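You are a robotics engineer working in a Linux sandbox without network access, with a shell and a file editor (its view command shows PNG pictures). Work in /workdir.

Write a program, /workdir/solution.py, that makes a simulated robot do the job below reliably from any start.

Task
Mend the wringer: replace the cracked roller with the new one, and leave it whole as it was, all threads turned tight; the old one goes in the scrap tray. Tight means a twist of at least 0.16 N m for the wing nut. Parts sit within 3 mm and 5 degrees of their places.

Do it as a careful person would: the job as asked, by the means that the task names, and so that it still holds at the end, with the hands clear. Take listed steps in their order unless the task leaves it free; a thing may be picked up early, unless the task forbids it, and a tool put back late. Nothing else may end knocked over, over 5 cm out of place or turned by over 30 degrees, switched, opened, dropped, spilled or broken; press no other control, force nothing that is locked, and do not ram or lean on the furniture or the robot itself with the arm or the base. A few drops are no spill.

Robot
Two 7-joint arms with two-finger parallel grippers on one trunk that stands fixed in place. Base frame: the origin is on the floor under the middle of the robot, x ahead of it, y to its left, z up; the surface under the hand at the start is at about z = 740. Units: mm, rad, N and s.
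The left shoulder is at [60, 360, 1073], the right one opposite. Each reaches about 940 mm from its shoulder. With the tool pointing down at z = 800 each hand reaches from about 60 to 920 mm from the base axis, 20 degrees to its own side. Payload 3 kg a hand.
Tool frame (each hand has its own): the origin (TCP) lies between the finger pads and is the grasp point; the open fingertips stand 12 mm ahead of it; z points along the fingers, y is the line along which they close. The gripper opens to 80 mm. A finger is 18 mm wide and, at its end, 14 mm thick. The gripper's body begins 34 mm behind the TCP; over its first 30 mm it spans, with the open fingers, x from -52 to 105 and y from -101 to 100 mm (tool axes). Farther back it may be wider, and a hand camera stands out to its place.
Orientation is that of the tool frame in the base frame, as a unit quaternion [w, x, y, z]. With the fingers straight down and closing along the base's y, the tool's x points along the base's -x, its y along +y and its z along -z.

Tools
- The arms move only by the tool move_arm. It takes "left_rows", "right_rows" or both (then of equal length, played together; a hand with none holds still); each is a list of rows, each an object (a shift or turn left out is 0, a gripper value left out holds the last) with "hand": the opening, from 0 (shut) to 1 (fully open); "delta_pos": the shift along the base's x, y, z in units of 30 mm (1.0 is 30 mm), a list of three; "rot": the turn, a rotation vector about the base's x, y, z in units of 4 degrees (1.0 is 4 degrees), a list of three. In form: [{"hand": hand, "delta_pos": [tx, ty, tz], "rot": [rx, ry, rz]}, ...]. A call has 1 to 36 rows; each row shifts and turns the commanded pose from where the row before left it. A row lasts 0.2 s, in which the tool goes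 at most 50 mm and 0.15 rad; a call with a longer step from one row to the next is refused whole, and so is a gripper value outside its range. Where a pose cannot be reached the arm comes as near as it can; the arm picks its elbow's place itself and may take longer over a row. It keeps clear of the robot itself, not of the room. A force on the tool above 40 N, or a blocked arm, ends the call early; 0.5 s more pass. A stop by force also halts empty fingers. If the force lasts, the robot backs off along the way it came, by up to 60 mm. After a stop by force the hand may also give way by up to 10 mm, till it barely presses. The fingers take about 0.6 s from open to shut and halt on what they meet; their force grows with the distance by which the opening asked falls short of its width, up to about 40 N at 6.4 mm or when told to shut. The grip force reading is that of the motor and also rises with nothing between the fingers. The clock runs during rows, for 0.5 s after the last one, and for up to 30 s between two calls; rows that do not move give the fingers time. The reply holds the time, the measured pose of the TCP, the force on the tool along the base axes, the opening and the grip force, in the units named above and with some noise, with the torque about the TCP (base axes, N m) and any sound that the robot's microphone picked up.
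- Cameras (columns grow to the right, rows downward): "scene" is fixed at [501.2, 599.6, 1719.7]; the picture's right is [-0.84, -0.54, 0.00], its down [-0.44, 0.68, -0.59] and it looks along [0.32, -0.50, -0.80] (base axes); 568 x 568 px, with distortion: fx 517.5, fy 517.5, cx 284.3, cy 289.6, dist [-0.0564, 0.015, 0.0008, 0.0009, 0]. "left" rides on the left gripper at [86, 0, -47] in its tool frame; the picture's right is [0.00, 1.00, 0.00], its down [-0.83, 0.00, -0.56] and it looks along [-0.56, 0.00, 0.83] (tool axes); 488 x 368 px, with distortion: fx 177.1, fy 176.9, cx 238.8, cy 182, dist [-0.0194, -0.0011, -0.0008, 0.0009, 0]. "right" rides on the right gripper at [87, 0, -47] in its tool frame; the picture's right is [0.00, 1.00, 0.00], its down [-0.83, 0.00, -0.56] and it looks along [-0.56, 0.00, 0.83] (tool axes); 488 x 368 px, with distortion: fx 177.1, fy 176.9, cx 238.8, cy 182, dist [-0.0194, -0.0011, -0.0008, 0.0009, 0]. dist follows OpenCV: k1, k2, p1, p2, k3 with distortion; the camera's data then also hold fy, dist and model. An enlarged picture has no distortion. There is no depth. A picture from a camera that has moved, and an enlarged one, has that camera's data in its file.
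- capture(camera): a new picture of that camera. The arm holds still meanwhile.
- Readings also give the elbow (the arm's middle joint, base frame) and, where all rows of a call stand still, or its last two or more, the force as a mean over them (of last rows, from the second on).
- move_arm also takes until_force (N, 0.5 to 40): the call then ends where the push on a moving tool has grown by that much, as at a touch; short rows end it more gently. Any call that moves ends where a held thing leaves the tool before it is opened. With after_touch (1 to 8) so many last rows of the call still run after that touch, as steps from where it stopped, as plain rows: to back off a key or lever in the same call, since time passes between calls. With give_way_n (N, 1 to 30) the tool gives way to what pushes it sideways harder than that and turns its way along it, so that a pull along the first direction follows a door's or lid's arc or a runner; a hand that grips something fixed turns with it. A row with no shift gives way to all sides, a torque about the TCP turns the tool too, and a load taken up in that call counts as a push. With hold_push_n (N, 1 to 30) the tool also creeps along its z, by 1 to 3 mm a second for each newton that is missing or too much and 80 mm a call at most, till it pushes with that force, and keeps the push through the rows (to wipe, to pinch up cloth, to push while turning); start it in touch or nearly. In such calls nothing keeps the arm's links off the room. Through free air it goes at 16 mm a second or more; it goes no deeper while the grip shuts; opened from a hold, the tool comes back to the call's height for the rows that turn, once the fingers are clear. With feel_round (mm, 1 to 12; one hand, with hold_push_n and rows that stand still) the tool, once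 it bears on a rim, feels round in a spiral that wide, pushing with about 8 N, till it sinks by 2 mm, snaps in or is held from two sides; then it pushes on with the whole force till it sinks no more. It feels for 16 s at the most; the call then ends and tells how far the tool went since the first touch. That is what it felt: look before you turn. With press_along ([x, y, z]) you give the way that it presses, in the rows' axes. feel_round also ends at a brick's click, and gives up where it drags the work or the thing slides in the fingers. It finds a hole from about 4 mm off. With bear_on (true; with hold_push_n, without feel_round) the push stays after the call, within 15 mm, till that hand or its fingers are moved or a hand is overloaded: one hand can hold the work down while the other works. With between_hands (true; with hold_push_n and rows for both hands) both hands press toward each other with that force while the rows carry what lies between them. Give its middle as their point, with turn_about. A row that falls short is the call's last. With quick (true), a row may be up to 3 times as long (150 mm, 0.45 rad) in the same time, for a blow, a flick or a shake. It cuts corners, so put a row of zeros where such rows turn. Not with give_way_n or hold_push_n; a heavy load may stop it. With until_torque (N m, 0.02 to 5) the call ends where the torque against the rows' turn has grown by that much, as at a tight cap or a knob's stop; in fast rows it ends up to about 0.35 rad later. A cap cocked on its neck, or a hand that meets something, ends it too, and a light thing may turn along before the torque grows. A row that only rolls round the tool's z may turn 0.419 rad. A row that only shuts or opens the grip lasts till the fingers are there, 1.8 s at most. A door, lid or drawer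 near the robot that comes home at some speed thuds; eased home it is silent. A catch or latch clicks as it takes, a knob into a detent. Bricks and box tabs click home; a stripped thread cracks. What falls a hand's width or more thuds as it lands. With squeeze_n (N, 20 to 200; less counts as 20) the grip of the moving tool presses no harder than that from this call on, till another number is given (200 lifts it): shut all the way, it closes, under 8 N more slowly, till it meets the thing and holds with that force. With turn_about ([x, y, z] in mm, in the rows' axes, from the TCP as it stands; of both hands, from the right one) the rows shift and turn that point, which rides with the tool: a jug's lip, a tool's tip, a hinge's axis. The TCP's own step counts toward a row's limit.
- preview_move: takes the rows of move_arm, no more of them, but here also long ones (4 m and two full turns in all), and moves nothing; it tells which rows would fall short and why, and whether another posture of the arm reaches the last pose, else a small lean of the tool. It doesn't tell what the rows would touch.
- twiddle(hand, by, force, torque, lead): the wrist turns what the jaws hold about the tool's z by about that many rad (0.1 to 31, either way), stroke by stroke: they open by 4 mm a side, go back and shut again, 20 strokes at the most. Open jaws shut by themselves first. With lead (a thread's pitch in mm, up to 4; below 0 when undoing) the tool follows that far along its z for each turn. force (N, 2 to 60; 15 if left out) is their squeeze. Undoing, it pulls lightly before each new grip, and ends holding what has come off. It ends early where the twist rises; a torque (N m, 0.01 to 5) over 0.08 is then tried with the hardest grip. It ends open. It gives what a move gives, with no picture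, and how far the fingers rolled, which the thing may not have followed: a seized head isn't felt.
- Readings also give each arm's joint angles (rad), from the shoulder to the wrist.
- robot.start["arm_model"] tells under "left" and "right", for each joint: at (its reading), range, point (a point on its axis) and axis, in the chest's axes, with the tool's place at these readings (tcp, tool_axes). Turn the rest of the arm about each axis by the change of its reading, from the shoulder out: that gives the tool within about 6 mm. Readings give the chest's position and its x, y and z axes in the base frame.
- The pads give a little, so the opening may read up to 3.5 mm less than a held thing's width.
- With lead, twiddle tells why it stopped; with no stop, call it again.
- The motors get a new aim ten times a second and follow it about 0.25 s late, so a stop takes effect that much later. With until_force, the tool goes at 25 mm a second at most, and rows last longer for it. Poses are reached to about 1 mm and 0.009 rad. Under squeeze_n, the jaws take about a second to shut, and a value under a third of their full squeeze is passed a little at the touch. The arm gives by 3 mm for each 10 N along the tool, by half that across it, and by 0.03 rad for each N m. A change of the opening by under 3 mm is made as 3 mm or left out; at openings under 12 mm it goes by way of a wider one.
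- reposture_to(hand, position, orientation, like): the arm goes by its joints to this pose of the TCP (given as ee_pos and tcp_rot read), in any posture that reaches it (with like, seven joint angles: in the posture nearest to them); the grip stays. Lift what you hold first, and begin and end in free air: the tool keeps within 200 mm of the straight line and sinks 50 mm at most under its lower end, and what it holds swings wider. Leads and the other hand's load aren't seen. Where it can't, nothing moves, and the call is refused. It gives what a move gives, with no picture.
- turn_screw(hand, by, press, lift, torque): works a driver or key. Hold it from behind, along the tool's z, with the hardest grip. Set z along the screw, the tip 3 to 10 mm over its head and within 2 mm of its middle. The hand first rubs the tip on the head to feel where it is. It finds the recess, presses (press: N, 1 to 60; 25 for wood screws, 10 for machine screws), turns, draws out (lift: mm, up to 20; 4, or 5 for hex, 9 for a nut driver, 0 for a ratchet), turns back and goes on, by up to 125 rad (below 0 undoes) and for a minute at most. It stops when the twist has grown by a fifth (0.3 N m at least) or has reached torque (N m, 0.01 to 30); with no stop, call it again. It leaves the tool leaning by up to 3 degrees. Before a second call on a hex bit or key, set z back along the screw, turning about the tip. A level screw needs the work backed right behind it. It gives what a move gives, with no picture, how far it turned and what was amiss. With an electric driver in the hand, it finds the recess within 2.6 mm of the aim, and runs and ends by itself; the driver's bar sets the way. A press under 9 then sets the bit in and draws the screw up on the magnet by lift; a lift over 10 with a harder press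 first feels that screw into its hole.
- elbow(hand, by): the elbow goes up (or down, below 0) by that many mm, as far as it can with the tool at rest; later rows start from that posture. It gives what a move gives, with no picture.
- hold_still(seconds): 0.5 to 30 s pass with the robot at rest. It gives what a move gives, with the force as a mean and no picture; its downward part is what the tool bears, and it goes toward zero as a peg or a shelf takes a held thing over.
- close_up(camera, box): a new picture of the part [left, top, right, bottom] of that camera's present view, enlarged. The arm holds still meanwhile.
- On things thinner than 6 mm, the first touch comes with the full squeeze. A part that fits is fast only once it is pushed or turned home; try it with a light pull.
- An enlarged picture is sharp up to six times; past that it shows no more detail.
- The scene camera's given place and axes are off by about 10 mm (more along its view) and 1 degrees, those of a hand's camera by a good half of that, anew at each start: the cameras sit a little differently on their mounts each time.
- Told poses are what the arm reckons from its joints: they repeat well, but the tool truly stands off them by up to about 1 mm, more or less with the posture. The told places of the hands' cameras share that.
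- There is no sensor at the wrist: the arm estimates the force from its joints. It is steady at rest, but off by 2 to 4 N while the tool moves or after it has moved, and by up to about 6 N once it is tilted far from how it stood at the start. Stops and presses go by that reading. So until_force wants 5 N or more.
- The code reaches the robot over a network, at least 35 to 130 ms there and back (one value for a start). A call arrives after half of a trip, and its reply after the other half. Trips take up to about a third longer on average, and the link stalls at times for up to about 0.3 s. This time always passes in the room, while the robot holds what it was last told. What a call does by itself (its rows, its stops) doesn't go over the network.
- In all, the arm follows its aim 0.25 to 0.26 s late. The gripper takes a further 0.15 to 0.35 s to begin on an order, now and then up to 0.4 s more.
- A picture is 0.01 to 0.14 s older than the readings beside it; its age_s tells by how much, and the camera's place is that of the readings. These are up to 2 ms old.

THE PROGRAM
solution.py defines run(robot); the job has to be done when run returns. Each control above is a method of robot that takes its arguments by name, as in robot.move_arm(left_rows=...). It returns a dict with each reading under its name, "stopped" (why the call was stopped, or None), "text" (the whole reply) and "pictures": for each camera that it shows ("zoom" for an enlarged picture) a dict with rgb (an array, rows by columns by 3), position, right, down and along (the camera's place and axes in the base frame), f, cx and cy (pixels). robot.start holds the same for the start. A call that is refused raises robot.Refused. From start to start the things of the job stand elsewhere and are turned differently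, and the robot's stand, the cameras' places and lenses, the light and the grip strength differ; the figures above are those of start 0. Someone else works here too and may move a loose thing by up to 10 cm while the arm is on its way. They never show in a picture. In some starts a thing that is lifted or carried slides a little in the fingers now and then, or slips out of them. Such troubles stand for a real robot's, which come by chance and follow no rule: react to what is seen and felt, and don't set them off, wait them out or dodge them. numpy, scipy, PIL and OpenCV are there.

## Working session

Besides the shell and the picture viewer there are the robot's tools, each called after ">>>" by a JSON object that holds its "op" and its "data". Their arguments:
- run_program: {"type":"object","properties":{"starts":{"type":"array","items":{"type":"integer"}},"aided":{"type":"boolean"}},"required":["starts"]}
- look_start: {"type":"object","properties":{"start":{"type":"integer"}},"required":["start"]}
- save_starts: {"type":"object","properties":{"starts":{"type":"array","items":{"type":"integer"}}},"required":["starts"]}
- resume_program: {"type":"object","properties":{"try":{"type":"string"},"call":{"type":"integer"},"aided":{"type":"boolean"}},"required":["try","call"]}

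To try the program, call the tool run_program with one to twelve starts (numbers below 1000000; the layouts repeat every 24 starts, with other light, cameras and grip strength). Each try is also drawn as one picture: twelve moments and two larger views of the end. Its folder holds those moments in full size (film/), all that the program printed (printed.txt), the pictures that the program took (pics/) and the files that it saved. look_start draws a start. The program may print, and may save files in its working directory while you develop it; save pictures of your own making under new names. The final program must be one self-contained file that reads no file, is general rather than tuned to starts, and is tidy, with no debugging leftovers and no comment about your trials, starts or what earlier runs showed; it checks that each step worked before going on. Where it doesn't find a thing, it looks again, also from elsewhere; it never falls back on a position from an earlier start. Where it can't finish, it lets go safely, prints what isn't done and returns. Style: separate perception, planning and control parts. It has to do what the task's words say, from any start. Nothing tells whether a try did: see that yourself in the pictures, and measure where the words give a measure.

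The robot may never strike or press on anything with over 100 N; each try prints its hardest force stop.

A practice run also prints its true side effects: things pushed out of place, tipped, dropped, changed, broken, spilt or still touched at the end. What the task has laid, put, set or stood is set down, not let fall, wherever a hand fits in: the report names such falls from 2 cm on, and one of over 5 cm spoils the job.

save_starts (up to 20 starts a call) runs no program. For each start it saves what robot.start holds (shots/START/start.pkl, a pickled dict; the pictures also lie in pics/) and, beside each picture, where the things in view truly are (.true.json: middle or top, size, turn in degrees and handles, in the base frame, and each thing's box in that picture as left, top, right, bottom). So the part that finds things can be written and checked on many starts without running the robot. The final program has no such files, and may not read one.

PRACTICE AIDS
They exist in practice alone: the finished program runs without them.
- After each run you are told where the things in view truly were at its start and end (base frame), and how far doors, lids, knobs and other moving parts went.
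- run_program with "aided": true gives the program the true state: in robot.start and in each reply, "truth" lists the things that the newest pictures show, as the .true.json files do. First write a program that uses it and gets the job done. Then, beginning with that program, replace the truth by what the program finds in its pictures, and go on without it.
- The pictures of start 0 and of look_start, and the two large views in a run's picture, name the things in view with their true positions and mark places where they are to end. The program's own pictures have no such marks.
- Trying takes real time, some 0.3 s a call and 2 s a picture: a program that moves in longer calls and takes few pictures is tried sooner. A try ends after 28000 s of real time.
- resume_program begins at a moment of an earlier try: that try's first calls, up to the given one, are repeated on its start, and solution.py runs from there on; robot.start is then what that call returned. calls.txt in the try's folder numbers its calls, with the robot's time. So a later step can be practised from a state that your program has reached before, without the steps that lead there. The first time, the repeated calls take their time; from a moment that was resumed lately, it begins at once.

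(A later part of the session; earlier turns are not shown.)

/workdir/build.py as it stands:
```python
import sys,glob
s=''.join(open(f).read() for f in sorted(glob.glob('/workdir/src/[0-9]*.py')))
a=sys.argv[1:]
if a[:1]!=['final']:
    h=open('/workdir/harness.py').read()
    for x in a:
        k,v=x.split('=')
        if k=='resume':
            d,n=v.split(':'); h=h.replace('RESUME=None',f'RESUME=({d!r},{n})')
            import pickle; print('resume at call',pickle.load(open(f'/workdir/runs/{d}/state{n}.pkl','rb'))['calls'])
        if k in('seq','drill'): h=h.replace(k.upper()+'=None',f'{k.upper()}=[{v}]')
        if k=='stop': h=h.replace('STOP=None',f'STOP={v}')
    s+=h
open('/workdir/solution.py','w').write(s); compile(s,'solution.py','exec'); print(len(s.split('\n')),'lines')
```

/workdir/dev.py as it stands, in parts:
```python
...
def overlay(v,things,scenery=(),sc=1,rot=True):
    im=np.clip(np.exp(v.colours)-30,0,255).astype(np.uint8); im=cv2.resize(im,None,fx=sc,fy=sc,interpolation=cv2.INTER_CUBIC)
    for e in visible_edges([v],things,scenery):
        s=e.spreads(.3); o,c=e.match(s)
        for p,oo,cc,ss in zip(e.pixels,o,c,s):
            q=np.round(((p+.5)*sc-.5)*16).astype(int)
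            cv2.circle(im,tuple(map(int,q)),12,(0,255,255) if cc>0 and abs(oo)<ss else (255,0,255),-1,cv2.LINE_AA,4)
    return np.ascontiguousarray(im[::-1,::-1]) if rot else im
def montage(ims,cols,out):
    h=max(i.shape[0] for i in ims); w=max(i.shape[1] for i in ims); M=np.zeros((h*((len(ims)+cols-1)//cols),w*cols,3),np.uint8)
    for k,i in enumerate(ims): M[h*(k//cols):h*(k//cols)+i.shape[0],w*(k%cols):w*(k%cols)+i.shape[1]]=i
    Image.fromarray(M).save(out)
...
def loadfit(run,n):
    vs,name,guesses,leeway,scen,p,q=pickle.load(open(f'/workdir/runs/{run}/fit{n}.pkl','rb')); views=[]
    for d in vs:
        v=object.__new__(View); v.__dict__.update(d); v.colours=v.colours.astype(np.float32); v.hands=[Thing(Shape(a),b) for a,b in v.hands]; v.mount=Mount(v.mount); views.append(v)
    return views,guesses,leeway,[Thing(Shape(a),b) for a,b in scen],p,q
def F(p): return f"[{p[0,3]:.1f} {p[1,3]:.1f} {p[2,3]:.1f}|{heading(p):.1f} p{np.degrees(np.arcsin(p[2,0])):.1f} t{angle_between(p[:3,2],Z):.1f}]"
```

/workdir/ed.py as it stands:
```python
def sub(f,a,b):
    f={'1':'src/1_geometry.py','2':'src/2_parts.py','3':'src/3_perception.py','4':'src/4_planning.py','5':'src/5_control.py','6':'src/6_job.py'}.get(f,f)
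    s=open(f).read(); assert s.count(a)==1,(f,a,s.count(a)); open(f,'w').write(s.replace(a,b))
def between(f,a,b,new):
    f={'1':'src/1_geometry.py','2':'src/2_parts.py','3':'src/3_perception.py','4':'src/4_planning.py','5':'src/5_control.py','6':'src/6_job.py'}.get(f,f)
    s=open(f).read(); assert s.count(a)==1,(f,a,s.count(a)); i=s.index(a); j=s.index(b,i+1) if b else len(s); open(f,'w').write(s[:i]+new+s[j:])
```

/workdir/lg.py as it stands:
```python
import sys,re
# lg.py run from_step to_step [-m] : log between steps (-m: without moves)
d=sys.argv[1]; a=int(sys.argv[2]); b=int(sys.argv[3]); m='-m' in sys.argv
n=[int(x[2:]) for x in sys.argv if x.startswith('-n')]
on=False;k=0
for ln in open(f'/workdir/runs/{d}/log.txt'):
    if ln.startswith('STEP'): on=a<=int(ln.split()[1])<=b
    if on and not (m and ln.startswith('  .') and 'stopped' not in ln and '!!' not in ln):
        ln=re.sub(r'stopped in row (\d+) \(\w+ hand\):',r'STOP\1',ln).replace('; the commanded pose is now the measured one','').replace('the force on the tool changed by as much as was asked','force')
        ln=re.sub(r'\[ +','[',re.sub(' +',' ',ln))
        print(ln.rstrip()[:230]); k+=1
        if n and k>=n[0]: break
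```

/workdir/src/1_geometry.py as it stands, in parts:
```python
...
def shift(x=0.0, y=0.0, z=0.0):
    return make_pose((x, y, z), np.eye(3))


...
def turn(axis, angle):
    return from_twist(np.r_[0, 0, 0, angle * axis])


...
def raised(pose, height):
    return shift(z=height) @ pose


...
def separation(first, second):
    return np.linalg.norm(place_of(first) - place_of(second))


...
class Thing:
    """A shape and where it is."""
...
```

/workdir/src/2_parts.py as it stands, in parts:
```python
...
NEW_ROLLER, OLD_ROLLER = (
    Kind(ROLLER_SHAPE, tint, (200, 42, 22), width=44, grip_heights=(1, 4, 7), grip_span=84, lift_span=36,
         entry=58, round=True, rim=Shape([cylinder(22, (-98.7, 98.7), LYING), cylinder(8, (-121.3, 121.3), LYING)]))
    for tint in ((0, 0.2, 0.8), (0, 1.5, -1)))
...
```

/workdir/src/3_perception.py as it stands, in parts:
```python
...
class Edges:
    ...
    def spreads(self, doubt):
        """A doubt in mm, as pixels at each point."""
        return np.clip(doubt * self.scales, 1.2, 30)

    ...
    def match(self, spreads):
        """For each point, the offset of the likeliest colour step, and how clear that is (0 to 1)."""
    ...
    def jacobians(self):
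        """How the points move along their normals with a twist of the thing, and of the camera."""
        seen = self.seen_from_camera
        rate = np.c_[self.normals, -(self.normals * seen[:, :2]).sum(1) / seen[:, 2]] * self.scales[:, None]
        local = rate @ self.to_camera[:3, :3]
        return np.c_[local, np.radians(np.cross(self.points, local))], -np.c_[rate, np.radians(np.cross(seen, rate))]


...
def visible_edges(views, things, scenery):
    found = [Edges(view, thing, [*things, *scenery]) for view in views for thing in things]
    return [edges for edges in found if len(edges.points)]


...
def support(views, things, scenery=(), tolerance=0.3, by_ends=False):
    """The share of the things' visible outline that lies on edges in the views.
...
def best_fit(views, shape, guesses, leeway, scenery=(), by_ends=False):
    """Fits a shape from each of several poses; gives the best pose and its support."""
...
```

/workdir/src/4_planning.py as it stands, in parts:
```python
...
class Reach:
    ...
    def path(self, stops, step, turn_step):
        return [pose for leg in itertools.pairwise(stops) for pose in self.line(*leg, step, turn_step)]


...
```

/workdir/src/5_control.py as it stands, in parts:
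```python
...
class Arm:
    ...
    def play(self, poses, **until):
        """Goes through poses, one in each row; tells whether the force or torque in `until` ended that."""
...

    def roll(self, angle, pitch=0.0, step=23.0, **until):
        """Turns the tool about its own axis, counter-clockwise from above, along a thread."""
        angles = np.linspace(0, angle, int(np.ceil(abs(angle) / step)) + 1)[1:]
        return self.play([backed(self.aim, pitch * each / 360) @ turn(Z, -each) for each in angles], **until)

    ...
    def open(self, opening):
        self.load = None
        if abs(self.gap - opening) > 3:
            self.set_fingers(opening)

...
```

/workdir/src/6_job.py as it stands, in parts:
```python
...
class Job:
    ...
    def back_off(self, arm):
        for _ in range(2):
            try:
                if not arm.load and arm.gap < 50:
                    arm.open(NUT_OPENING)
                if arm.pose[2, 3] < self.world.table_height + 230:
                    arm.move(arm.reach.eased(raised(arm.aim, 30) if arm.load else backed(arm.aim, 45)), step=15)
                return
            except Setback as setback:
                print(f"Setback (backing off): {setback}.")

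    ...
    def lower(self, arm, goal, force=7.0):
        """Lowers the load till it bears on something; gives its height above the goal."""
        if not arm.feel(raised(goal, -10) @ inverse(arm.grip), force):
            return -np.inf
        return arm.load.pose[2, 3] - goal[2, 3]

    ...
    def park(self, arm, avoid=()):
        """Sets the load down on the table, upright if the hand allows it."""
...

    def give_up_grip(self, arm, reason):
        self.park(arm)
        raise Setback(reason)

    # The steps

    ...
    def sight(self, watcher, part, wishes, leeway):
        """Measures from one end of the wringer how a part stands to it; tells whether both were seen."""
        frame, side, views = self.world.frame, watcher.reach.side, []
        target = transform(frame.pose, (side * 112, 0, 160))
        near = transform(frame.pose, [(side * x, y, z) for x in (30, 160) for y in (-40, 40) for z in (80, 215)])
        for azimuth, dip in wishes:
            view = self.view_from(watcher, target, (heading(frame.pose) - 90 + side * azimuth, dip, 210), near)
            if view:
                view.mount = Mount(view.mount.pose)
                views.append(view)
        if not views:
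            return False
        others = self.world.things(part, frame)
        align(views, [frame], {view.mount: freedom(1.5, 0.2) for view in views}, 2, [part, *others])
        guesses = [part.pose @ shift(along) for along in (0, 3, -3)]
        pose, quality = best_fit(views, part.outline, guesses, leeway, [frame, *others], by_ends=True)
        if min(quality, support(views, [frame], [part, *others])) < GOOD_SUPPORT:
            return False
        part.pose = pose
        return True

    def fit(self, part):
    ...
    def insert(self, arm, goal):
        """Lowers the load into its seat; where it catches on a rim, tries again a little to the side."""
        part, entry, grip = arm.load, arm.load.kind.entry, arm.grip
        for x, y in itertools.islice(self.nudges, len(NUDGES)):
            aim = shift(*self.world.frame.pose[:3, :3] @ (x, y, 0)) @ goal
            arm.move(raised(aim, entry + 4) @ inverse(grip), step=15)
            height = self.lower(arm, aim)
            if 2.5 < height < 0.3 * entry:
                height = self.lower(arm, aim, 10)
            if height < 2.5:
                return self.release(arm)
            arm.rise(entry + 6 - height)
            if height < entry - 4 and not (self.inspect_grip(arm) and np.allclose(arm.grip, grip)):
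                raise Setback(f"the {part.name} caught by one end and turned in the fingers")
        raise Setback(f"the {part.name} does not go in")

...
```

```bash
cd /workdir && cat > /tmp/v.py <<'EOF'
exec(open('/workdir/dev.py').read())
ims=[]
for run,n,k in (('053_start168',54,NEW_ROLLER),('053_start175',54,NEW_ROLLER)):
    views,guesses,leeway,scenery,p,q=loadfit(run,n); shape=k.rim or k.shape
    print(run,n,F(guesses[0]),F(p))
    for a in np.arange(-5,5.1,1):
        t=Thing(shape,p@shift(a)); tot=mat=0
        for e in visible_edges(views,[t],scenery):
            sp=e.spreads(.55); o,c=e.match(sp); w=e.lengths*(e.jacobians()[0][:,0]/e.scales)**2
            tot+=w.sum(); mat+=(w*np.sqrt(c)*(np.abs(o)<sp)).sum()
        print('  ',a,round(support(views,[t],scenery,.55),3),round(tot,1),round(mat/tot,2))
    ims+=[overlay(v,[Thing(shape,p)],scenery,sc=1.5) for v in views]
montage(ims,2,'/tmp/m.png')
EOF
python3 /tmp/v.py; python3 lg.py 053_start168 6 6 | tail -22;  python3 lg.py 053_start175 6 6 | tail -22
```

```text
053_start168 54 [770.8 -0.8 844.5|-90.2 p0.0 t12.1] [770.6 -0.9 844.6|-89.9 p-0.1 t12.1]
   -5.0 0.942 19.0 0.42
   -4.0 0.928 14.5 0.26
   -3.0 0.957 18.6 0.52
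   -2.0 0.961 17.5 0.34
   -1.0 0.992 19.4 0.92
   0.0 0.994 19.4 1.0
   1.0 0.996 20.9 0.91
   2.0 0.972 21.1 0.59
   3.0 0.962 22.2 0.81
   4.0 0.925 22.4 0.51
   5.0 0.892 22.5 0.15
053_start175 54 [720.4 -49.9 844.5|90.0 p-0.4 t5.9] [720.3 -51.2 845.1|90.1 p0.1 t5.9]
   -5.0 0.802 28.2 0.15
   -4.0 0.806 26.7 0.2
   -3.0 0.857 25.6 0.56
   -2.0 0.884 25.4 0.74
   -1.0 0.892 24.9 0.59
   0.0 0.907 23.0 0.77
   1.0 0.895 22.9 0.58
   2.0 0.88 20.6 0.38
   3.0 0.869 20.2 0.35
   4.0 0.829 18.6 0.3
   5.0 0.863 16.7 0.42
 .263 t478 l n11 [682.3 303.7 833.8] y38.2 F[1.1 0.4 1.3] Tz0.21 g65.9 j7=0.83
 fit50 confirm roller q=0.90 [677.0 300.3 767.4|37.7 p2.5 r0.0] from [676.5 298.9 762.9|38.1 p3.2 r0.0] n2 0.2s
 .265 t479 l n4 [685.2 307.3 801.1] y37.7 F[1.3 0.4 1. ] Tz0.19 g65.9 j7=0.81
 .266 t482 l n14 [686.5 307.4 768.9] y37.7 F[1. -0.7 1. ] Tz0.07 g65.9 j7=0.81
 .267 t484 l n1 [686.5 307.5 769. ] y37.8 F[-0.7 -0.9 1. ] Tz0.04 g42.9 j7=0.82
 .268 t487 l n12 [686.8 307.9 793.2] y37.8 F[0.6 -0.3 -4.7] Tz0.25 g42.9 j7=0.81
 fit51 inspect_grip roller q=0.94 [677.1 300.2 791.2|37.7 p2.0 r-0.1] from [677.0 300.6 791.8|37.7 p2.0 r-0.1] n5 0.3s
 .270 t496 l n36 [658.5 -13.4 858.4] y-89.7 F[0.9 -0.5 -4.5] Tz0.03 g42.9 j7=-0.60
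 .271 t499 l n11 [771. -13.5 920.6] y-89.7 F[2.2 0.2 -4. ] Tz0.01 g42.9 j7=-0.84
 fit52 inspect_grip roller q=1.00 [771.3 -1.9 919.0|-89.7 p0.1 r11.8] from [771.6 -2.1 919.7|-89.8 p-0.1 r11.8] n5 0.3s
 .273 t500 l n2 [770.6 -12.9 920.8] y-89.7 F[2.4 -0.1 -3.9] Tz0.01 g42.9 j7=-0.84
 .275 t504 r n17 [763.8 -177.6 1008.2] y85.2 F[1.2 -1.1 -1.5] Tz-0.03 g55.1 j7=-1.23
 .278 t507 r n12 [638.2 -173.3 1055.8] y25.0 F[2.1 -1. -2. ] Tz0.17 g55.1 j7=-0.16
 fit53 sight roller q=0.80 [771.1 -2.5 919.1|-89.8 p0.3 r11.9] from [770.8 -0.9 919.9|-89.8 p0.0 r11.9] n1 0.1s
 .280 t509 l n2 [770.4 -11.6 907.5] y-90.3 F[1.1 0.3 -3.3] Tz0.11 g42.9 j7=-0.84
 .281 t513 l n23 [770.2 -11.2 846.4] y-90.2 F[0.3 0.5 -2.1] Tz0.33 g42.9 j7=-0.81 STOP21 force; the commanded pose now lies on the row's line, as far along as t
 .282 t514 l n1 [770.2 -11.2 846.5] y-90.2 F[0.6 0.3 0.2] Tz0.19 g55.1 j7=-0.81
 .283 t516 l n6 [754.3 -11.2 914.4] y-90.2 F[1.8 -0.5 -0.7] Tz0.09 g55.1 j7=-0.81
 .285 t518 r n5 [658.1 -205.3 1056. ] y39.9 F[-0.3 -0.9 -0.2] Tz0.03 g55.1 j7=-0.60
 .288 t520 r n10 [763.2 -176.6 1007.4] y84.9 F[1.8 -1.8 -0.8] Tz0.08 g55.1 j7=-1.26
 fit54 sight roller q=0.99 [770.6 -0.9 844.6|-89.9 p-0.1 r12.1] from [770.8 -0.8 844.5|-90.2 p0.0 r12.1] n1 0.1s
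 done [770.6 -0.9 844.6|-89.9 p-0.1 r12.1] truth []
 .262 t466 l n12 [642.8 174.6 833.1] y-18.9 F[1.2 0. 0.5] Tz0.06 g65.9 j7=0.30
 fit50 confirm roller q=1.00 [633.1 179.0 763.2|161.2 p0.0 r-0.0] from [632.6 177.7 762.7|161.1 p-1.0 r0.0] n2 0.2s
 .264 t468 l n4 [645. 175.4 796. ] y-18.8 F[0.5 0. 0.4] Tz0.08 g65.9 j7=0.32
 .265 t471 l n13 [645. 175.4 763.6] y-18.8 F[2.1 1.8 0.6] Tz0.03 g65.9 j7=0.34
 .266 t473 l n1 [644.9 175.6 763.7] y-18.8 F[0.9 2.1 1.7] Tz0.05 g43.5 j7=0.34
 .267 t476 l n12 [645.5 176. 789. ] y-18.8 F[0.4 -1. -4.6] Tz0.06 g43.2 j7=0.32
 fit51 inspect_grip roller q=0.99 [634.0 180.6 788.3|161.2 p0.1 r0.0] from [633.9 179.9 788.5|161.1 p0.1 r0.0] n5 0.6s
 .269 t485 l n36 [675.5 -61.2 943.2] y-89.7 F[0.7 -0.5 -4.2] Tz0.02 g43.2 j7=-0.64
 .270 t486 l n4 [720.9 -61.2 919.9] y-90.3 F[0.4 0.4 -3.9] Tz-0.01 g43.2 j7=-0.73
 fit52 inspect_grip roller q=0.96 [721.0 -48.9 919.5|89.8 p-0.2 r-5.9] from [720.4 -49.0 919.5|89.7 p-0.2 r-5.9] n5 0.5s
 .272 t488 l n2 [720.3 -61.9 920.7] y-90.3 F[0.8 0.2 -3.4] Tz-0.08 g43.2 j7=-0.73
 .274 t492 r n17 [715.4 -228.9 1006.3] y84.8 F[-2.4 0. 1.9] Tz0.02 g56.4 j7=-1.48
 .277 t494 r n10 [608.4 -257.6 1053.2] y39.8 F[-2.1 0. 0.4] Tz0.05 g56.4 j7=-0.76
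 fit53 sight roller q=0.75 [720.8 -51.3 919.3|89.6 p-0.7 r-5.9] from [720.6 -49.5 919.6|89.6 p-0.1 r-5.9] n1 0.1s
 .279 t496 l n2 [719.5 -60.3 906.6] y-89.8 F[1.1 -1.2 -4.7] Tz0.11 g43.2 j7=-0.71
 .280 t500 l n23 [720.2 -60.4 845.3] y-89.9 F[1.1 -1.6 -3.7] Tz-0.03 g43.2 j7=-0.69 STOP21 force; the commanded pose now lies on the row's line, as far along as t
 .281 t502 l n1 [720.3 -60.5 845.4] y-89.9 F[0.3 -1.5 -1.3] Tz0.13 g55.4 j7=-0.69
 .282 t503 l n6 [712.6 -60.2 915.2] y-89.9 F[2. -0.9 0. ] Tz0.10 g55.4 j7=-0.70
 .284 t505 r n4 [608.6 -257.6 1053.1] y39.8 F[-1.3 -0.4 2.2] Tz0.13 g56.4 j7=-0.76
 .287 t508 r n10 [715. -229. 1006.4] y84.7 F[-2.8 0.2 1.3] Tz-0.01 g56.4 j7=-1.48
 fit54 sight roller q=0.90 [720.3 -51.2 845.1|90.1 p0.1 r-5.9] from [720.4 -49.9 844.5|90.0 p-0.4 r-5.8] n1 0.1s
 done [720.3 -51.2 845.1|90.1 p0.1 r-5.9] truth []
```

View /tmp/m.png

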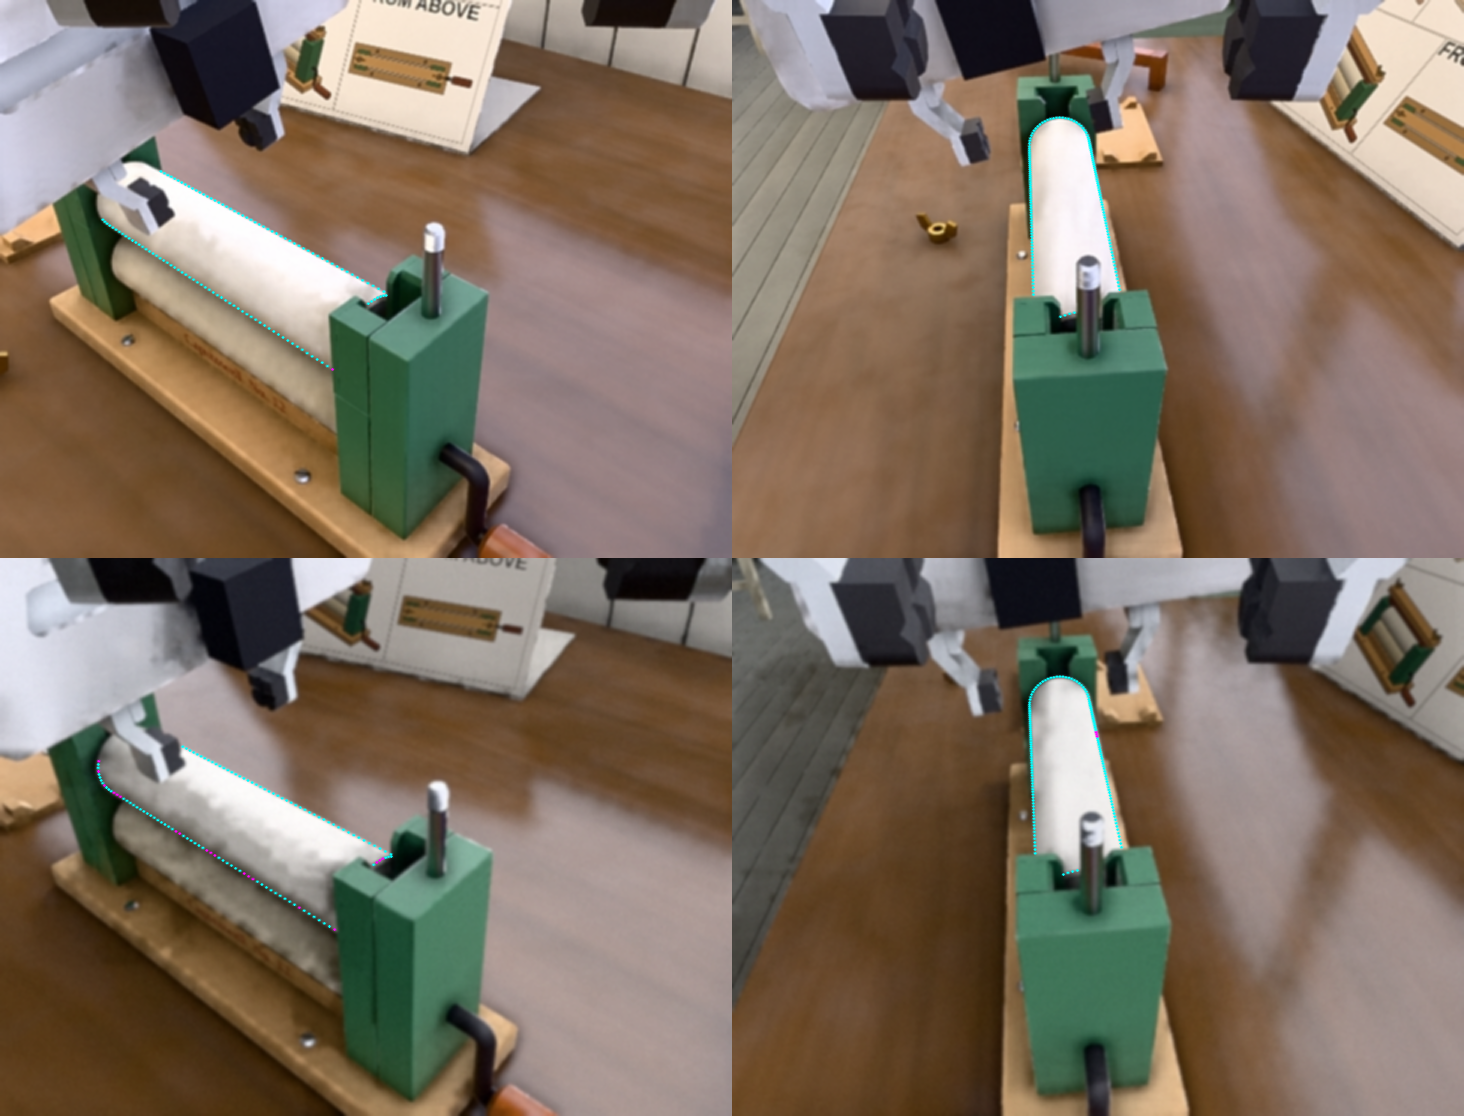

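```bash
cd /workdir && cat > /tmp/e1.py <<'EOF'
import sys; sys.path.insert(0,'/workdir')
from ed import *
sub('6','''        guesses = [part.pose @ shift(along) for along in (0, 3, -3)]
        pose, quality = best_fit(views, part.outline, guesses, leeway, [frame, *others], by_ends=True)
''','''        fits = [best_fit(views, part.outline, [part.pose @ shift(along)], leeway, [frame, *others], by_ends=True)
                for along in (0, 3, -3)]
        pose, quality = max(fits, key=lambda fit: fit[1] - 0.01 * separation(fit[0], part.pose))
''')
EOF
python3 /tmp/e1.py; for r in 042 044 048 049 051 053; do for d in runs/${r}_start*; do n=$(grep -c "Setback (fit the pressure bar)" $d/log.txt); m=$(grep -c "Setback (fit the bearing yoke)" $d/log.txt); k=$(grep -c "Setback (fit the new roller)" $d/log.txt); echo -n "${d#runs/*_start}:$k/$m/$n "; done; echo; done; cat runs/0{42,44,48,49,51,53}_start*/log.txt | grep ^Setback | sed 's/[0-9.]\+/N/g; s/left/S/g; s/right/S/g' | sort | uniq -c | sort -rn | head -40
```

```text
120:0/1/0 121:0/0/0 122:0/0/0 123:0/0/0 124:0/0/2 125:0/0/0 126:0/0/1 127:0/0/0 128:0/0/3 129:0/0/0 130:0/0/0 131:0/0/0 
108:0/0/0 109:0/0/0 110:1/1/0 111:0/0/0 112:0/0/0 113:0/0/0 114:0/1/0 115:0/0/0 116:0/0/1 117:0/0/0 118:0/0/0 119:0/0/0 
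132:0/0/0 133:0/0/0 134:0/1/0 135:0/0/0 136:0/0/0 137:0/0/0 138:0/0/0 139:0/1/0 140:0/0/0 141:0/0/1 142:0/0/1 143:1/0/0 
135:0/0/0 139:0/0/0 140:0/0/1 144:0/0/0 145:0/0/0 146:0/0/1 147:0/0/0 148:0/0/0 149:1/0/0 150:1/0/0 151:0/0/0 152:0/0/0 
153:0/0/0 154:0/0/0 155:0/0/0 156:0/0/0 157:0/0/0 158:0/0/0 159:0/0/2 160:0/0/0 161:0/1/0 162:0/0/0 163:0/0/0 164:0/0/0 
165:0/0/4 166:0/0/0 167:0/0/0 168:0/0/0 169:0/0/0 170:0/0/1 171:0/1/10 172:0/0/0 173:0/0/2 174:0/0/0 175:0/0/1 176:0/0/1 
     22 Setback (backing off): the S hand fell shortN
     11 Setback (screw on the S wing nut): the S wing nut slipped out of the fingersN
     11 Setback (fit the pressure bar): the pressure bar caught by one end and turned in the fingersN
     10 Setback (fit the pressure bar): the pressure bar cannot be made out over the wringerN
     10 Setback (check the work): the cracked roller is not in the trayN
      9 Setback (screw on the S wing nut): the fingers met something beside the S wing nutN
      9 Setback (put the cracked roller in the scrap tray): no clear way for the S handN
      7 Setback (take off the S wing nut): the S wing nut slipped out of the fingersN
      6 Setback (fit the pressure bar): the pressure bar has caught by one endN
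      5 Setback (screw on the S wing nut): the thread of the S wing nut did not catchN
      5 Setback (screw on the S wing nut): the fingers missed the S wing nutN
      4 Setback (fit the bearing yoke): the bearing yoke slipped out of the fingersN
      4 Setback (backing off): the pressure bar slipped out of the fingersN
      3 Setback (take off the pressure bar): stopped in row N (S hand): the held thing S the tool; the commanded pose is now the measured oneN
      3 Setback (put the cracked roller in the scrap tray): the S hand fell shortN
      3 Setback (fit the pressure bar): the pressure bar slipped out of the fingersN
      3 Setback (fit the new roller): stopped in row N (S hand): the held thing S the tool; the commanded pose is now the measured oneN
      3 Setback (backing off): the new roller slipped out of the fingersN
      2 Setback (screw on the S wing nut): stopped in row N (S hand): the held thing S the tool; the commanded pose is now the measured oneN
      2 Setback (screw on the S wing nut): stopped in row N (S hand): the force on the tool passed its limit at N N (the readings are from after the stop); the commanded pose is now the measured oneN
      2 Setback (put the cracked roller in the scrap tray): the cracked roller slipped out of the fingersN
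      2 Setback (fit the bearing yoke): the bearing yoke does not go inN
      1 Setback (tighten the S wing nut): the S wing nut is not tight yetN
      1 Setback (take off the pressure bar): the pressure bar slipped out of the fingersN
      1 Setback (take off the bearing yoke): the bearing yoke slipped out of the fingersN
      1 Setback (take off the bearing yoke): stopped in row N (S hand): the held thing S the tool; the commanded pose is now the measured oneN
      1 Setback (screw on the S wing nut): the S wing nut is not seen on its studN
      1 Setback (put the cracked roller in the scrap tray): the tray was not under the cracked rollerN
      1 Setback (put the cracked roller in the scrap tray): the cracked roller came down on the tray's rimN
      1 Setback (put the cracked roller in the scrap tray): stopped in row N (S hand): the held thing S the tool; the commanded pose is now the measured oneN
      1 Setback (put the cracked roller in the scrap tray): preview_move was refused: the rows must be a list of N to N entriesN
      1 Setback (fit the pressure bar): the fingers missed the pressure barN
      1 Setback (fit the pressure bar): stopped in row N (S hand): the held thing S the tool; the commanded pose is now the measured oneN
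      1 Setback (fit the new roller): the new roller slipped out of the fingersN
      1 Setback (fit the bearing yoke): the fingers met something beside the bearing yokeN
      1 Setback (backing off): the cracked roller slipped out of the fingersN
      1 Setback (backing off): the bearing yoke slipped out of the fingersN
```

```bash
cd /workdir && python3 lg.py 053_start165 8 8 | cut -c1-190 | sed -n 8,90p
```

```text
 .343 t650 r n2 [761.6 -606.3 752.3] y14.5 F[0.5 0.6 -0.2] Tz0.08 g56.1 j7=-0.58
 .344 t651 r n1 [761.6 -606.2 752.3] y14.5 F[0.5 0.5 -0.3] Tz0.08 g33.7 j7=-0.58
 .345 t654 r n12 [761.6 -606.4 777.3] y14.5 F[-0.1 -0.4 -1.5] Tz0.03 g33.7 j7=-0.58
 fit63 inspect_grip bar q=1.00 [761.0 -606.8 773.0|14.6 p-0.1 r0.1] from [761.4 -606.4 774.1|14.6 p-0.5 r0.0] n5 0.5s
 .347 t664 r n36 [616.6 -100.1 898.7] y89.8 F[0.8 -0.4 -1.7] Tz0.12 g33.7 j7=-0.94
 .348 t666 r n9 [717.7 -100.3 950.6] y89.8 F[-1. -0.2 -2.1] Tz0.02 g33.7 j7=-1.03
 fit64 inspect_grip bar q=0.99 [717.6 -100.1 946.9|89.9 p0.2 r0.3] from [717.3 -100.1 948.0|89.9 p-0.2 r0.3] n5 0.5s
 .350 t668 r n2 [718.7 -99.8 951.2] y89.8 F[-1. -0.2 -1.8] Tz0.01 g33.7 j7=-1.03
 .352 t672 l n17 [714.5 68.7 1009.4] y-85.0 F[1. 2.4 0. ] Tz-0.10 g55.4 j7=-1.15
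 .355 t675 l n12 [594.2 70.4 1058.4] y-25.1 F[0.6 -0.8 -0.2] Tz0.02 g55.4 j7=0.10
 fit65 sight bar q=0.96 [718.2 -100.7 947.0|90.0 p0.5 r0.1] from [718.5 -100.0 947.8|90.0 p-0.3 r0.2] n1 0.1s
 .357 t677 r n2 [719.6 -99.4 937.6] y89.5 F[-0.3 -0.6 -1.9] Tz0.11 g33.7 j7=-1.02
 .358 t679 r n15 [719.1 -99.1 916.8] y89.7 F[0.1 0.8 -0.2] Tz0.04 g33.7 j7=-1.01 STOP10 force; the commanded pose now lies on the row's line, as far along as
 .359 t681 r n9 [719.4 -99.3 916.8] y89.6 F[0. 0.4 0.3] Tz0.03 g33.7 j7=-1.01 STOP4 force; the commanded pose now lies on the row's line, as far along as t
 .360 t682 r n3 [719.3 -99.2 939.8] y89.6 F[-0.1 0.4 -1.4] Tz0.06 g33.7 j7=-1.02
 fit66 inspect_grip bar q=0.99 [719.0 -99.9 936.1|89.7 p-3.3 r0.3] from [718.4 -99.9 936.4|89.8 p-0.0 r0.2] n5 0.5s
Setback (fit the pressure bar): the pressure bar caught by one end and turned in the fingers.
 .362 t684 r n4 [719.4 -99.7 969.2] y89.6 F[-0.2 1.2 -2.8] Tz-0.10 g33.7 j7=-1.03
 .363 t686 r n4 [718.6 -98.5 951.9] y89.7 F[0.5 0.9 -1.6] Tz0.00 g33.7 j7=-1.06
 fit67 inspect_grip bar q=0.98 [717.9 -100.0 948.6|89.7 p0.5 r0.3] from [717.9 -99.6 948.6|89.7 p0.5 r0.3] n5 0.5s
 .365 t688 r n2 [718.2 -99.1 952.4] y89.7 F[0.7 1.1 -1.4] Tz0.01 g33.7 j7=-1.06
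 .367 t690 l n11 [714.3 69. 1010. ] y-85.3 F[-1.5 -1.1 -0.8] Tz0.00 g55.4 j7=-1.15
 .370 t694 l n12 [594.3 70.8 1058.9] y-25.2 F[1.4 -0.2 2.3] Tz0.02 g55.4 j7=0.10
 fit68 sight bar q=0.84 [718.1 -101.1 948.8|89.8 p0.3 r0.0] from [719.0 -99.6 948.2|89.7 p-0.1 r-0.0] n1 0.1s
 .372 t695 r n2 [719.5 -96.5 938.2] y89.7 F[-0.3 0.5 -0.7] Tz-0.06 g33.7 j7=-1.04
 .373 t697 r n15 [719.9 -96.3 934. ] y89.7 F[0.4 0.1 -0.4] Tz-0.01 g33.7 j7=-1.04 STOP4 force; the commanded pose now lies on the row's line, as far along as t
 .374 t698 r n2 [720. -96.3 939.7] y89.8 F[0.3 0. -1.5] Tz-0.01 g33.7 j7=-1.05
 .375 t699 r n2 [719.7 -99. 937.2] y89.8 F[0.4 -0.5 -1.6] Tz0.00 g33.7 j7=-1.05
 .376 t700 r n15 [719.3 -98.6 924.5] y89.8 F[0.4 -1.4 -0.2] Tz0.08 g33.7 j7=-1.05 STOP6 force; the commanded pose now lies on the row's line, as far along as t
 .377 t702 r n2 [719. -98.5 939.9] y89.7 F[0.9 -0.7 -2.2] Tz-0.05 g33.7 j7=-1.05
 fit69 inspect_grip bar q=0.99 [718.5 -100.6 936.1|89.7 p-0.2 r0.5] from [717.7 -100.6 936.6|89.9 p-0.1 r0.5] n5 0.5s
 .379 t703 r n2 [719.9 -95.8 937. ] y89.7 F[1.1 -0.5 -1.9] Tz0.06 g33.7 j7=-1.04
 .380 t704 r n15 [720.4 -95.6 933.9] y89.7 F[1.6 -0.1 -0.3] Tz0.11 g33.7 j7=-1.04 STOP3 force; the commanded pose now lies on the row's line, as far along as t
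 .381 t706 r n2 [719.4 -95.6 939.2] y89.7 F[1.3 0.4 -1.8] Tz0.06 g33.7 j7=-1.05
 .382 t706 r n2 [719.2 -99.2 938. ] y89.8 F[0.8 0.7 -1.5] Tz-0.03 g33.7 j7=-1.05
 .383 t709 r n15 [719.5 -99.5 916.5] y89.8 F[0.7 0.1 1.3] Tz0.13 g33.7 j7=-1.04 STOP9 force; the commanded pose now lies on the row's line, as far along as t
 .384 t710 r n9 [719.6 -99.7 916.5] y89.7 F[0.1 0. 0.7] Tz0.17 g33.7 j7=-1.04 STOP5 force; the commanded pose now lies on the row's line, as far along as t
 .385 t712 r n3 [719.4 -99.9 939.3] y89.8 F[0.6 -0.2 -1.1] Tz0.02 g33.7 j7=-1.05
 fit70 inspect_grip bar q=0.97 [719.0 -101.7 935.7|89.7 p-3.1 r0.1] from [718.2 -101.7 936.0|89.9 p0.0 r0.2] n5 0.5s
Setback (fit the pressure bar): the pressure bar caught by one end and turned in the fingers.
 .387 t714 r n4 [719. -99.7 969.3] y89.8 F[0.5 -0.7 -2. ] Tz-0.04 g33.7 j7=-1.06
 .388 t716 r n4 [718.3 -97.3 952.4] y89.8 F[-0.1 0.1 -1.5] Tz0.00 g33.7 j7=-1.09
 fit71 inspect_grip bar q=0.96 [718.0 -99.8 948.7|89.6 p0.2 r0.3] from [718.0 -99.8 948.8|89.6 p0.2 r0.3] n5 0.5s
 .390 t717 r n2 [718.3 -97.3 952. ] y89.8 F[-0.1 0.2 -1.4] Tz0.00 g33.7 j7=-1.09
 .392 t720 l n11 [714.5 69. 1009.8] y-85.2 F[0.9 1. -3.4] Tz-0.13 g55.4 j7=-1.16
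 .395 t723 l n11 [594.6 71.2 1058.8] y-25.0 F[2.3 -0.2 -0.7] Tz0.00 g55.4 j7=0.10
 fit72 sight bar q=0.96 [717.9 -97.8 948.6|89.7 p0.4 r0.2] from [718.5 -99.7 947.9|89.7 p0.1 r0.2] n1 0.1s
 .397 t725 r n2 [718.5 -99.3 937.3] y89.8 F[0.4 -0.6 -1.3] Tz0.10 g33.7 j7=-1.08
 .398 t727 r n15 [719.2 -99.9 916.6] y90.2 F[1.1 0.7 0.7] Tz-0.15 g33.7 j7=-1.09 STOP10 force; the commanded pose now lies on the row's line, as far along as
 .399 t729 r n9 [719.2 -99.9 916.6] y90.1 F[0.6 0.3 1. ] Tz-0.06 g33.7 j7=-1.09 STOP5 force; the commanded pose now lies on the row's line, as far along as t
 .400 t730 r n3 [718.5 -99.5 939.3] y90.1 F[1. 0.7 -2.9] Tz0.05 g33.7 j7=-1.09
 fit73 inspect_grip bar q=0.98 [718.5 -99.8 935.9|90.0 p2.8 r0.2] from [717.7 -99.8 936.4|90.0 p-0.1 r0.1] n5 0.5s
Setback (fit the pressure bar): the pressure bar caught by one end and turned in the fingers.
 .402 t732 r n4 [718.1 -99.5 969.4] y90.1 F[1.7 0.4 -2.6] Tz0.01 g33.7 j7=-1.09
 .403 t734 r n4 [718.6 -98.9 951.8] y89.7 F[0.7 0. -0.7] Tz0.05 g33.7 j7=-1.05
 fit74 inspect_grip bar q=0.98 [718.5 -99.7 948.5|89.6 p-0.3 r0.5] from [718.5 -99.3 948.4|89.6 p-0.3 r0.5] n5 0.4s
 .405 t736 r n2 [718.6 -98.9 951.4] y89.7 F[0.9 0.1 -0.5] Tz0.05 g33.7 j7=-1.05
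 .407 t739 l n11 [714.1 69.7 1009.7] y-85.1 F[0.1 -0.1 0. ] Tz-0.10 g55.4 j7=-1.16
 .410 t742 l n12 [594.3 69.8 1058.7] y-25.2 F[2.9 0.9 0. ] Tz0.06 g55.4 j7=0.10
 fit75 sight bar q=0.90 [717.8 -99.1 948.8|89.7 p0.1 r-0.0] from [719.0 -99.4 948.0|89.6 p-0.1 r-0.1] n1 0.1s
 .412 t744 r n2 [720.3 -100. 937.1] y89.7 F[0.8 0.1 -1.3] Tz0.02 g33.7 j7=-1.05
 .413 t746 r n15 [720.9 -99.8 916.4] y89.8 F[1.3 -0.5 0.8] Tz0.04 g33.7 j7=-1.06 STOP9 force; the commanded pose now lies on the row's line, as far along as t
 .414 t747 r n3 [720.7 -99.7 938.6] y89.8 F[0.8 0.6 -2. ] Tz-0.03 g33.7 j7=-1.06
 fit76 inspect_grip bar q=0.99 [720.3 -99.8 935.4|89.9 p2.8 r0.0] from [719.2 -99.8 936.0|89.8 p0.2 r0.0] n5 0.4s
Setback (fit the pressure bar): the pressure bar caught by one end and turned in the fingers.
 .416 t749 r n4 [720.2 -100. 968.5] y89.8 F[0.7 1.4 -1.9] Tz-0.04 g33.7 j7=-1.06
 .417 t751 r n4 [718.6 -99.5 951.8] y89.8 F[0.7 0.1 -2.2] Tz0.05 g33.7 j7=-1.03
 fit77 inspect_grip bar q=0.99 [718.2 -100.0 948.3|89.9 p-0.1 r0.6] from [718.2 -99.6 948.4|89.9 p-0.1 r0.6] n5 0.4s
 .419 t753 r n2 [718.5 -99.5 951.7] y89.8 F[0.5 -0.2 -2. ] Tz0.06 g33.7 j7=-1.03
 .421 t756 l n12 [714.1 68.8 1009.4] y-85.2 F[-0.4 0.6 -0.4] Tz0.01 g55.4 j7=-1.16
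 .424 t759 l n11 [594.7 70.7 1059.2] y-25.4 F[1.8 -0.4 0.5] Tz-0.08 g55.4 j7=0.09
 fit78 sight bar q=0.96 [718.2 -100.4 948.8|89.9 p0.1 r0.4] from [719.1 -99.8 948.3|89.9 p-0.1 r0.5] n1 0.1s
 .426 t760 r n2 [719.5 -99.7 937.7] y89.8 F[0.2 0.4 -1.3] Tz0.05 g33.7 j7=-1.02
 .427 t764 r n15 [720.4 -99.1 909.2] y89.8 F[1. 0.7 -0.7] Tz0.20 g33.7 j7=-1.02 STOP14 force; the commanded pose now lies on the row's line, as far along as
 .428 t765 r n1 [719.5 -99.5 909.1] y89.8 F[1. 0.8 -0.8] Tz0.16 g45.5 j7=-1.02
 .429 t767 r n6 [719.8 -98.5 978.8] y89.8 F[0.4 0.7 -1.1] Tz0.11 g45.5 j7=-1.04
 .431 t769 l n4 [594.7 70.6 1059.1] y-25.4 F[1. 0. 0.3] Tz-0.07 g55.4 j7=0.09
 .434 t772 l n11 [714.6 69. 1009.6] y-85.2 F[0.4 0.3 1.8] Tz0.11 g55.4 j7=-1.17
 fit79 sight bar q=0.94 [718.4 -100.3 905.5|89.7 p-0.0 r-0.9] from [719.8 -100.0 906.0|89.9 p0.1 r-0.1] n1 0.2s
 done [718.4 -100.3 905.5|89.7 p-0.0 r-0.9] truth []
```

```bash
cd /workdir && cat > /tmp/ins.py <<'EOF'
import glob,re,sys
for f in sorted(sum((glob.glob(f'/workdir/runs/{r}_start*/log.txt') for r in sys.argv[1:]),[])):
    step=None; out={6:[],7:[],8:[]}; after=False
    for l in open(f):
        if l.startswith('STEP'): step=int(l.split()[1]); after=False
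        if step in out:
            if ' sight ' in l: after=True
            if ' confirm ' in l: after=False
            m=re.match(r'\s+\.\d+ t\d+ \w n\d+ \[\s*(\S+)\s+(\S+)\s+(\S+?)\s*\].*stopped in',l)
            if m and after and 'asked' in l: out[step].append(float(m[3]))
    s=' '.join(f"{k}:{[round(x-v[-1],1) for x in v[:-1]]}" for k,v in out.items() if len(v)>1)
    if s: print(f.split('/')[-2],s[:200])
EOF
python3 /tmp/ins.py 042 044 048 049 051 053
```

```text
042_start120 7:[27.4, 27.4, 27.2, 27.3, 27.2, 27.1, 21.6, 27.0]
042_start121 8:[6.2]
042_start124 8:[6.8, 6.1, 14.7]
042_start125 7:[27.0, 26.9]
042_start126 8:[14.8]
042_start127 7:[27.2, 27.5]
042_start128 8:[15.1, 14.9, 14.9, 24.3]
042_start129 7:[27.3, 27.3]
044_start111 7:[26.9] 8:[14.5, 14.8, 7.1]
044_start112 7:[27.2, 27.0] 8:[14.8, 14.6]
044_start113 8:[14.6, 14.5]
044_start116 8:[7.1]
044_start117 7:[27.3, 27.3] 8:[15.2, 14.9]
044_start119 7:[27.2, 27.2] 8:[14.8, 14.6]
048_start132 7:[27.5] 8:[15.1]
048_start133 7:[27.0]
048_start136 7:[28.0, 27.7] 8:[15.1, 15.1]
048_start137 7:[27.3, 27.2, 27.3, 27.1, 27.1]
048_start138 7:[26.8, 26.8]
048_start141 7:[27.5, 28.0] 8:[6.9, 15.0]
049_start140 6:[9.2] 8:[7.2, 14.8]
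049_start145 7:[27.2] 8:[14.6, 24.0]
049_start146 7:[27.7] 8:[13.9]
049_start148 7:[27.1]
049_start149 6:[23.3]
051_start157 7:[27.0]
051_start158 7:[27.4, 27.5]
051_start159 7:[27.1, 27.1]
051_start160 7:[27.6, 27.3]
051_start161 7:[27.4, 27.6, 27.4, 27.3, 27.3, 25.4, 27.2]
051_start163 7:[27.3, 27.2]
051_start164 7:[27.5, 27.5]
053_start165 7:[27.3, 27.6] 8:[7.6, 7.6, 24.8, 15.3, 24.7, 7.3, 7.3, 7.4, 7.4, 7.2]
053_start166 7:[27.0, 27.4]
053_start167 7:[27.5, 27.4]
053_start170 8:[6.4, 6.4, 14.8]
053_start171 7:[27.3] 8:[-0.5, 0.4, -0.6, -0.1, -0.5, -0.4, 0.3, -0.1, -0.4]
053_start173 8:[7.7, 15.1, 15.1, 15.0, 14.7, 7.4, 19.3]
053_start176 8:[15.6, 24.8, 15.3, 24.6, 15.0, 7.6, 7.6, 14.7, 14.9, 24.4, 6.8]
```

```bash
cd /workdir && cat > /tmp/e1.py <<'EOF'
import sys; sys.path.insert(0,'/workdir')
from ed import *
sub('5','''    def roll(self, angle''','''    def wiggle(self, radius=1.2, press=2.5):
        """Presses down lightly and circles twice, so that a load which is caught on a rim slips past it."""
        middle = raised(self.aim, -press)
        self.play([shift(*radius * turn(Z, angle)[:2, 0]) @ middle for angle in range(0, 720, 45)] + [middle])

    def roll(self, angle''')
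sub('6','''            if 2.5 < height < 0.3 * entry:
                height = self.lower(arm, aim, 10)
''','''            for _ in range(2):
                if 2.5 < height < entry - 4:
                    arm.wiggle()
                    height = self.lower(arm, aim)
''')
sub('6','''    def give_up_grip(self, arm, reason):
        self.park(arm)
''','''    def give_up_grip(self, arm, reason):
        part = arm.load
        self.park(arm)
        part.lost = True
''')
EOF
python3 /tmp/e1.py; python3 build.py resume=053_start176:8 stop=9
```

```text
resume at call 325
2317 lines
```

>>> {"op": "resume_program", "data": {"try": "053_start176", "call": 325}}

```text
start 176: the program ran to its end; ended at 621 s after 29 calls; force stops 0; side effects: none; picture: runs/054_start176/film.png
truly, at the start (base frame, mm): new roller middle [838.0, 200.0, 762.0], turned 1.0 degrees; bearing yoke middle [720.0, 0.0, 875.0], turned -90.0 degrees; pressure bar middle [720.0, 0.0, 906.0], turned -90.0 degrees; wing nut middle [720.0, 134.0, 926.0], turned -90.0 degrees; wing nut middle [720.0, -134.0, 926.0], turned -90.0 degrees; cracked roller middle [720.0, 0.0, 844.0], turned -90.0 degrees; scrap top [689.0, -325.0, 744.0], turned 11.0 degrees; wringer crank middle [720.0, -18.0, 797.0], turned to 0.0 degrees (shut 0.0, open 360.0); scrap tray middle [689.0, -325.0, 752.0], turned 11.0 degrees
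truly, at the end (base frame, mm): new roller middle [719.0, 1.0, 844.0], turned -90.0 degrees; bearing yoke middle [720.0, -1.0, 875.0], turned -90.0 degrees; pressure bar middle [721.0, 1.0, 906.0], turned -90.0 degrees; wing nut middle [614.0, 222.0, 751.0], turned 105.0 degrees; wing nut middle [608.0, -186.0, 751.0], turned 36.0 degrees; cracked roller middle [686.0, -324.0, 766.0], turned -169.0 degrees; scrap top [689.0, -325.0, 744.0], turned 11.0 degrees; wringer crank middle [720.0, -18.0, 797.0], turned to -0.0 degrees (shut 0.0, open 360.0); scrap tray middle [689.0, -325.0, 752.0], turned 11.0 degrees
truly, parts that move: wringer crank turns from 0 (shut) to 360 (open) degrees: 0 at the start, 0 to 0 on the way, -0 at the end
The wringer is mended.
```

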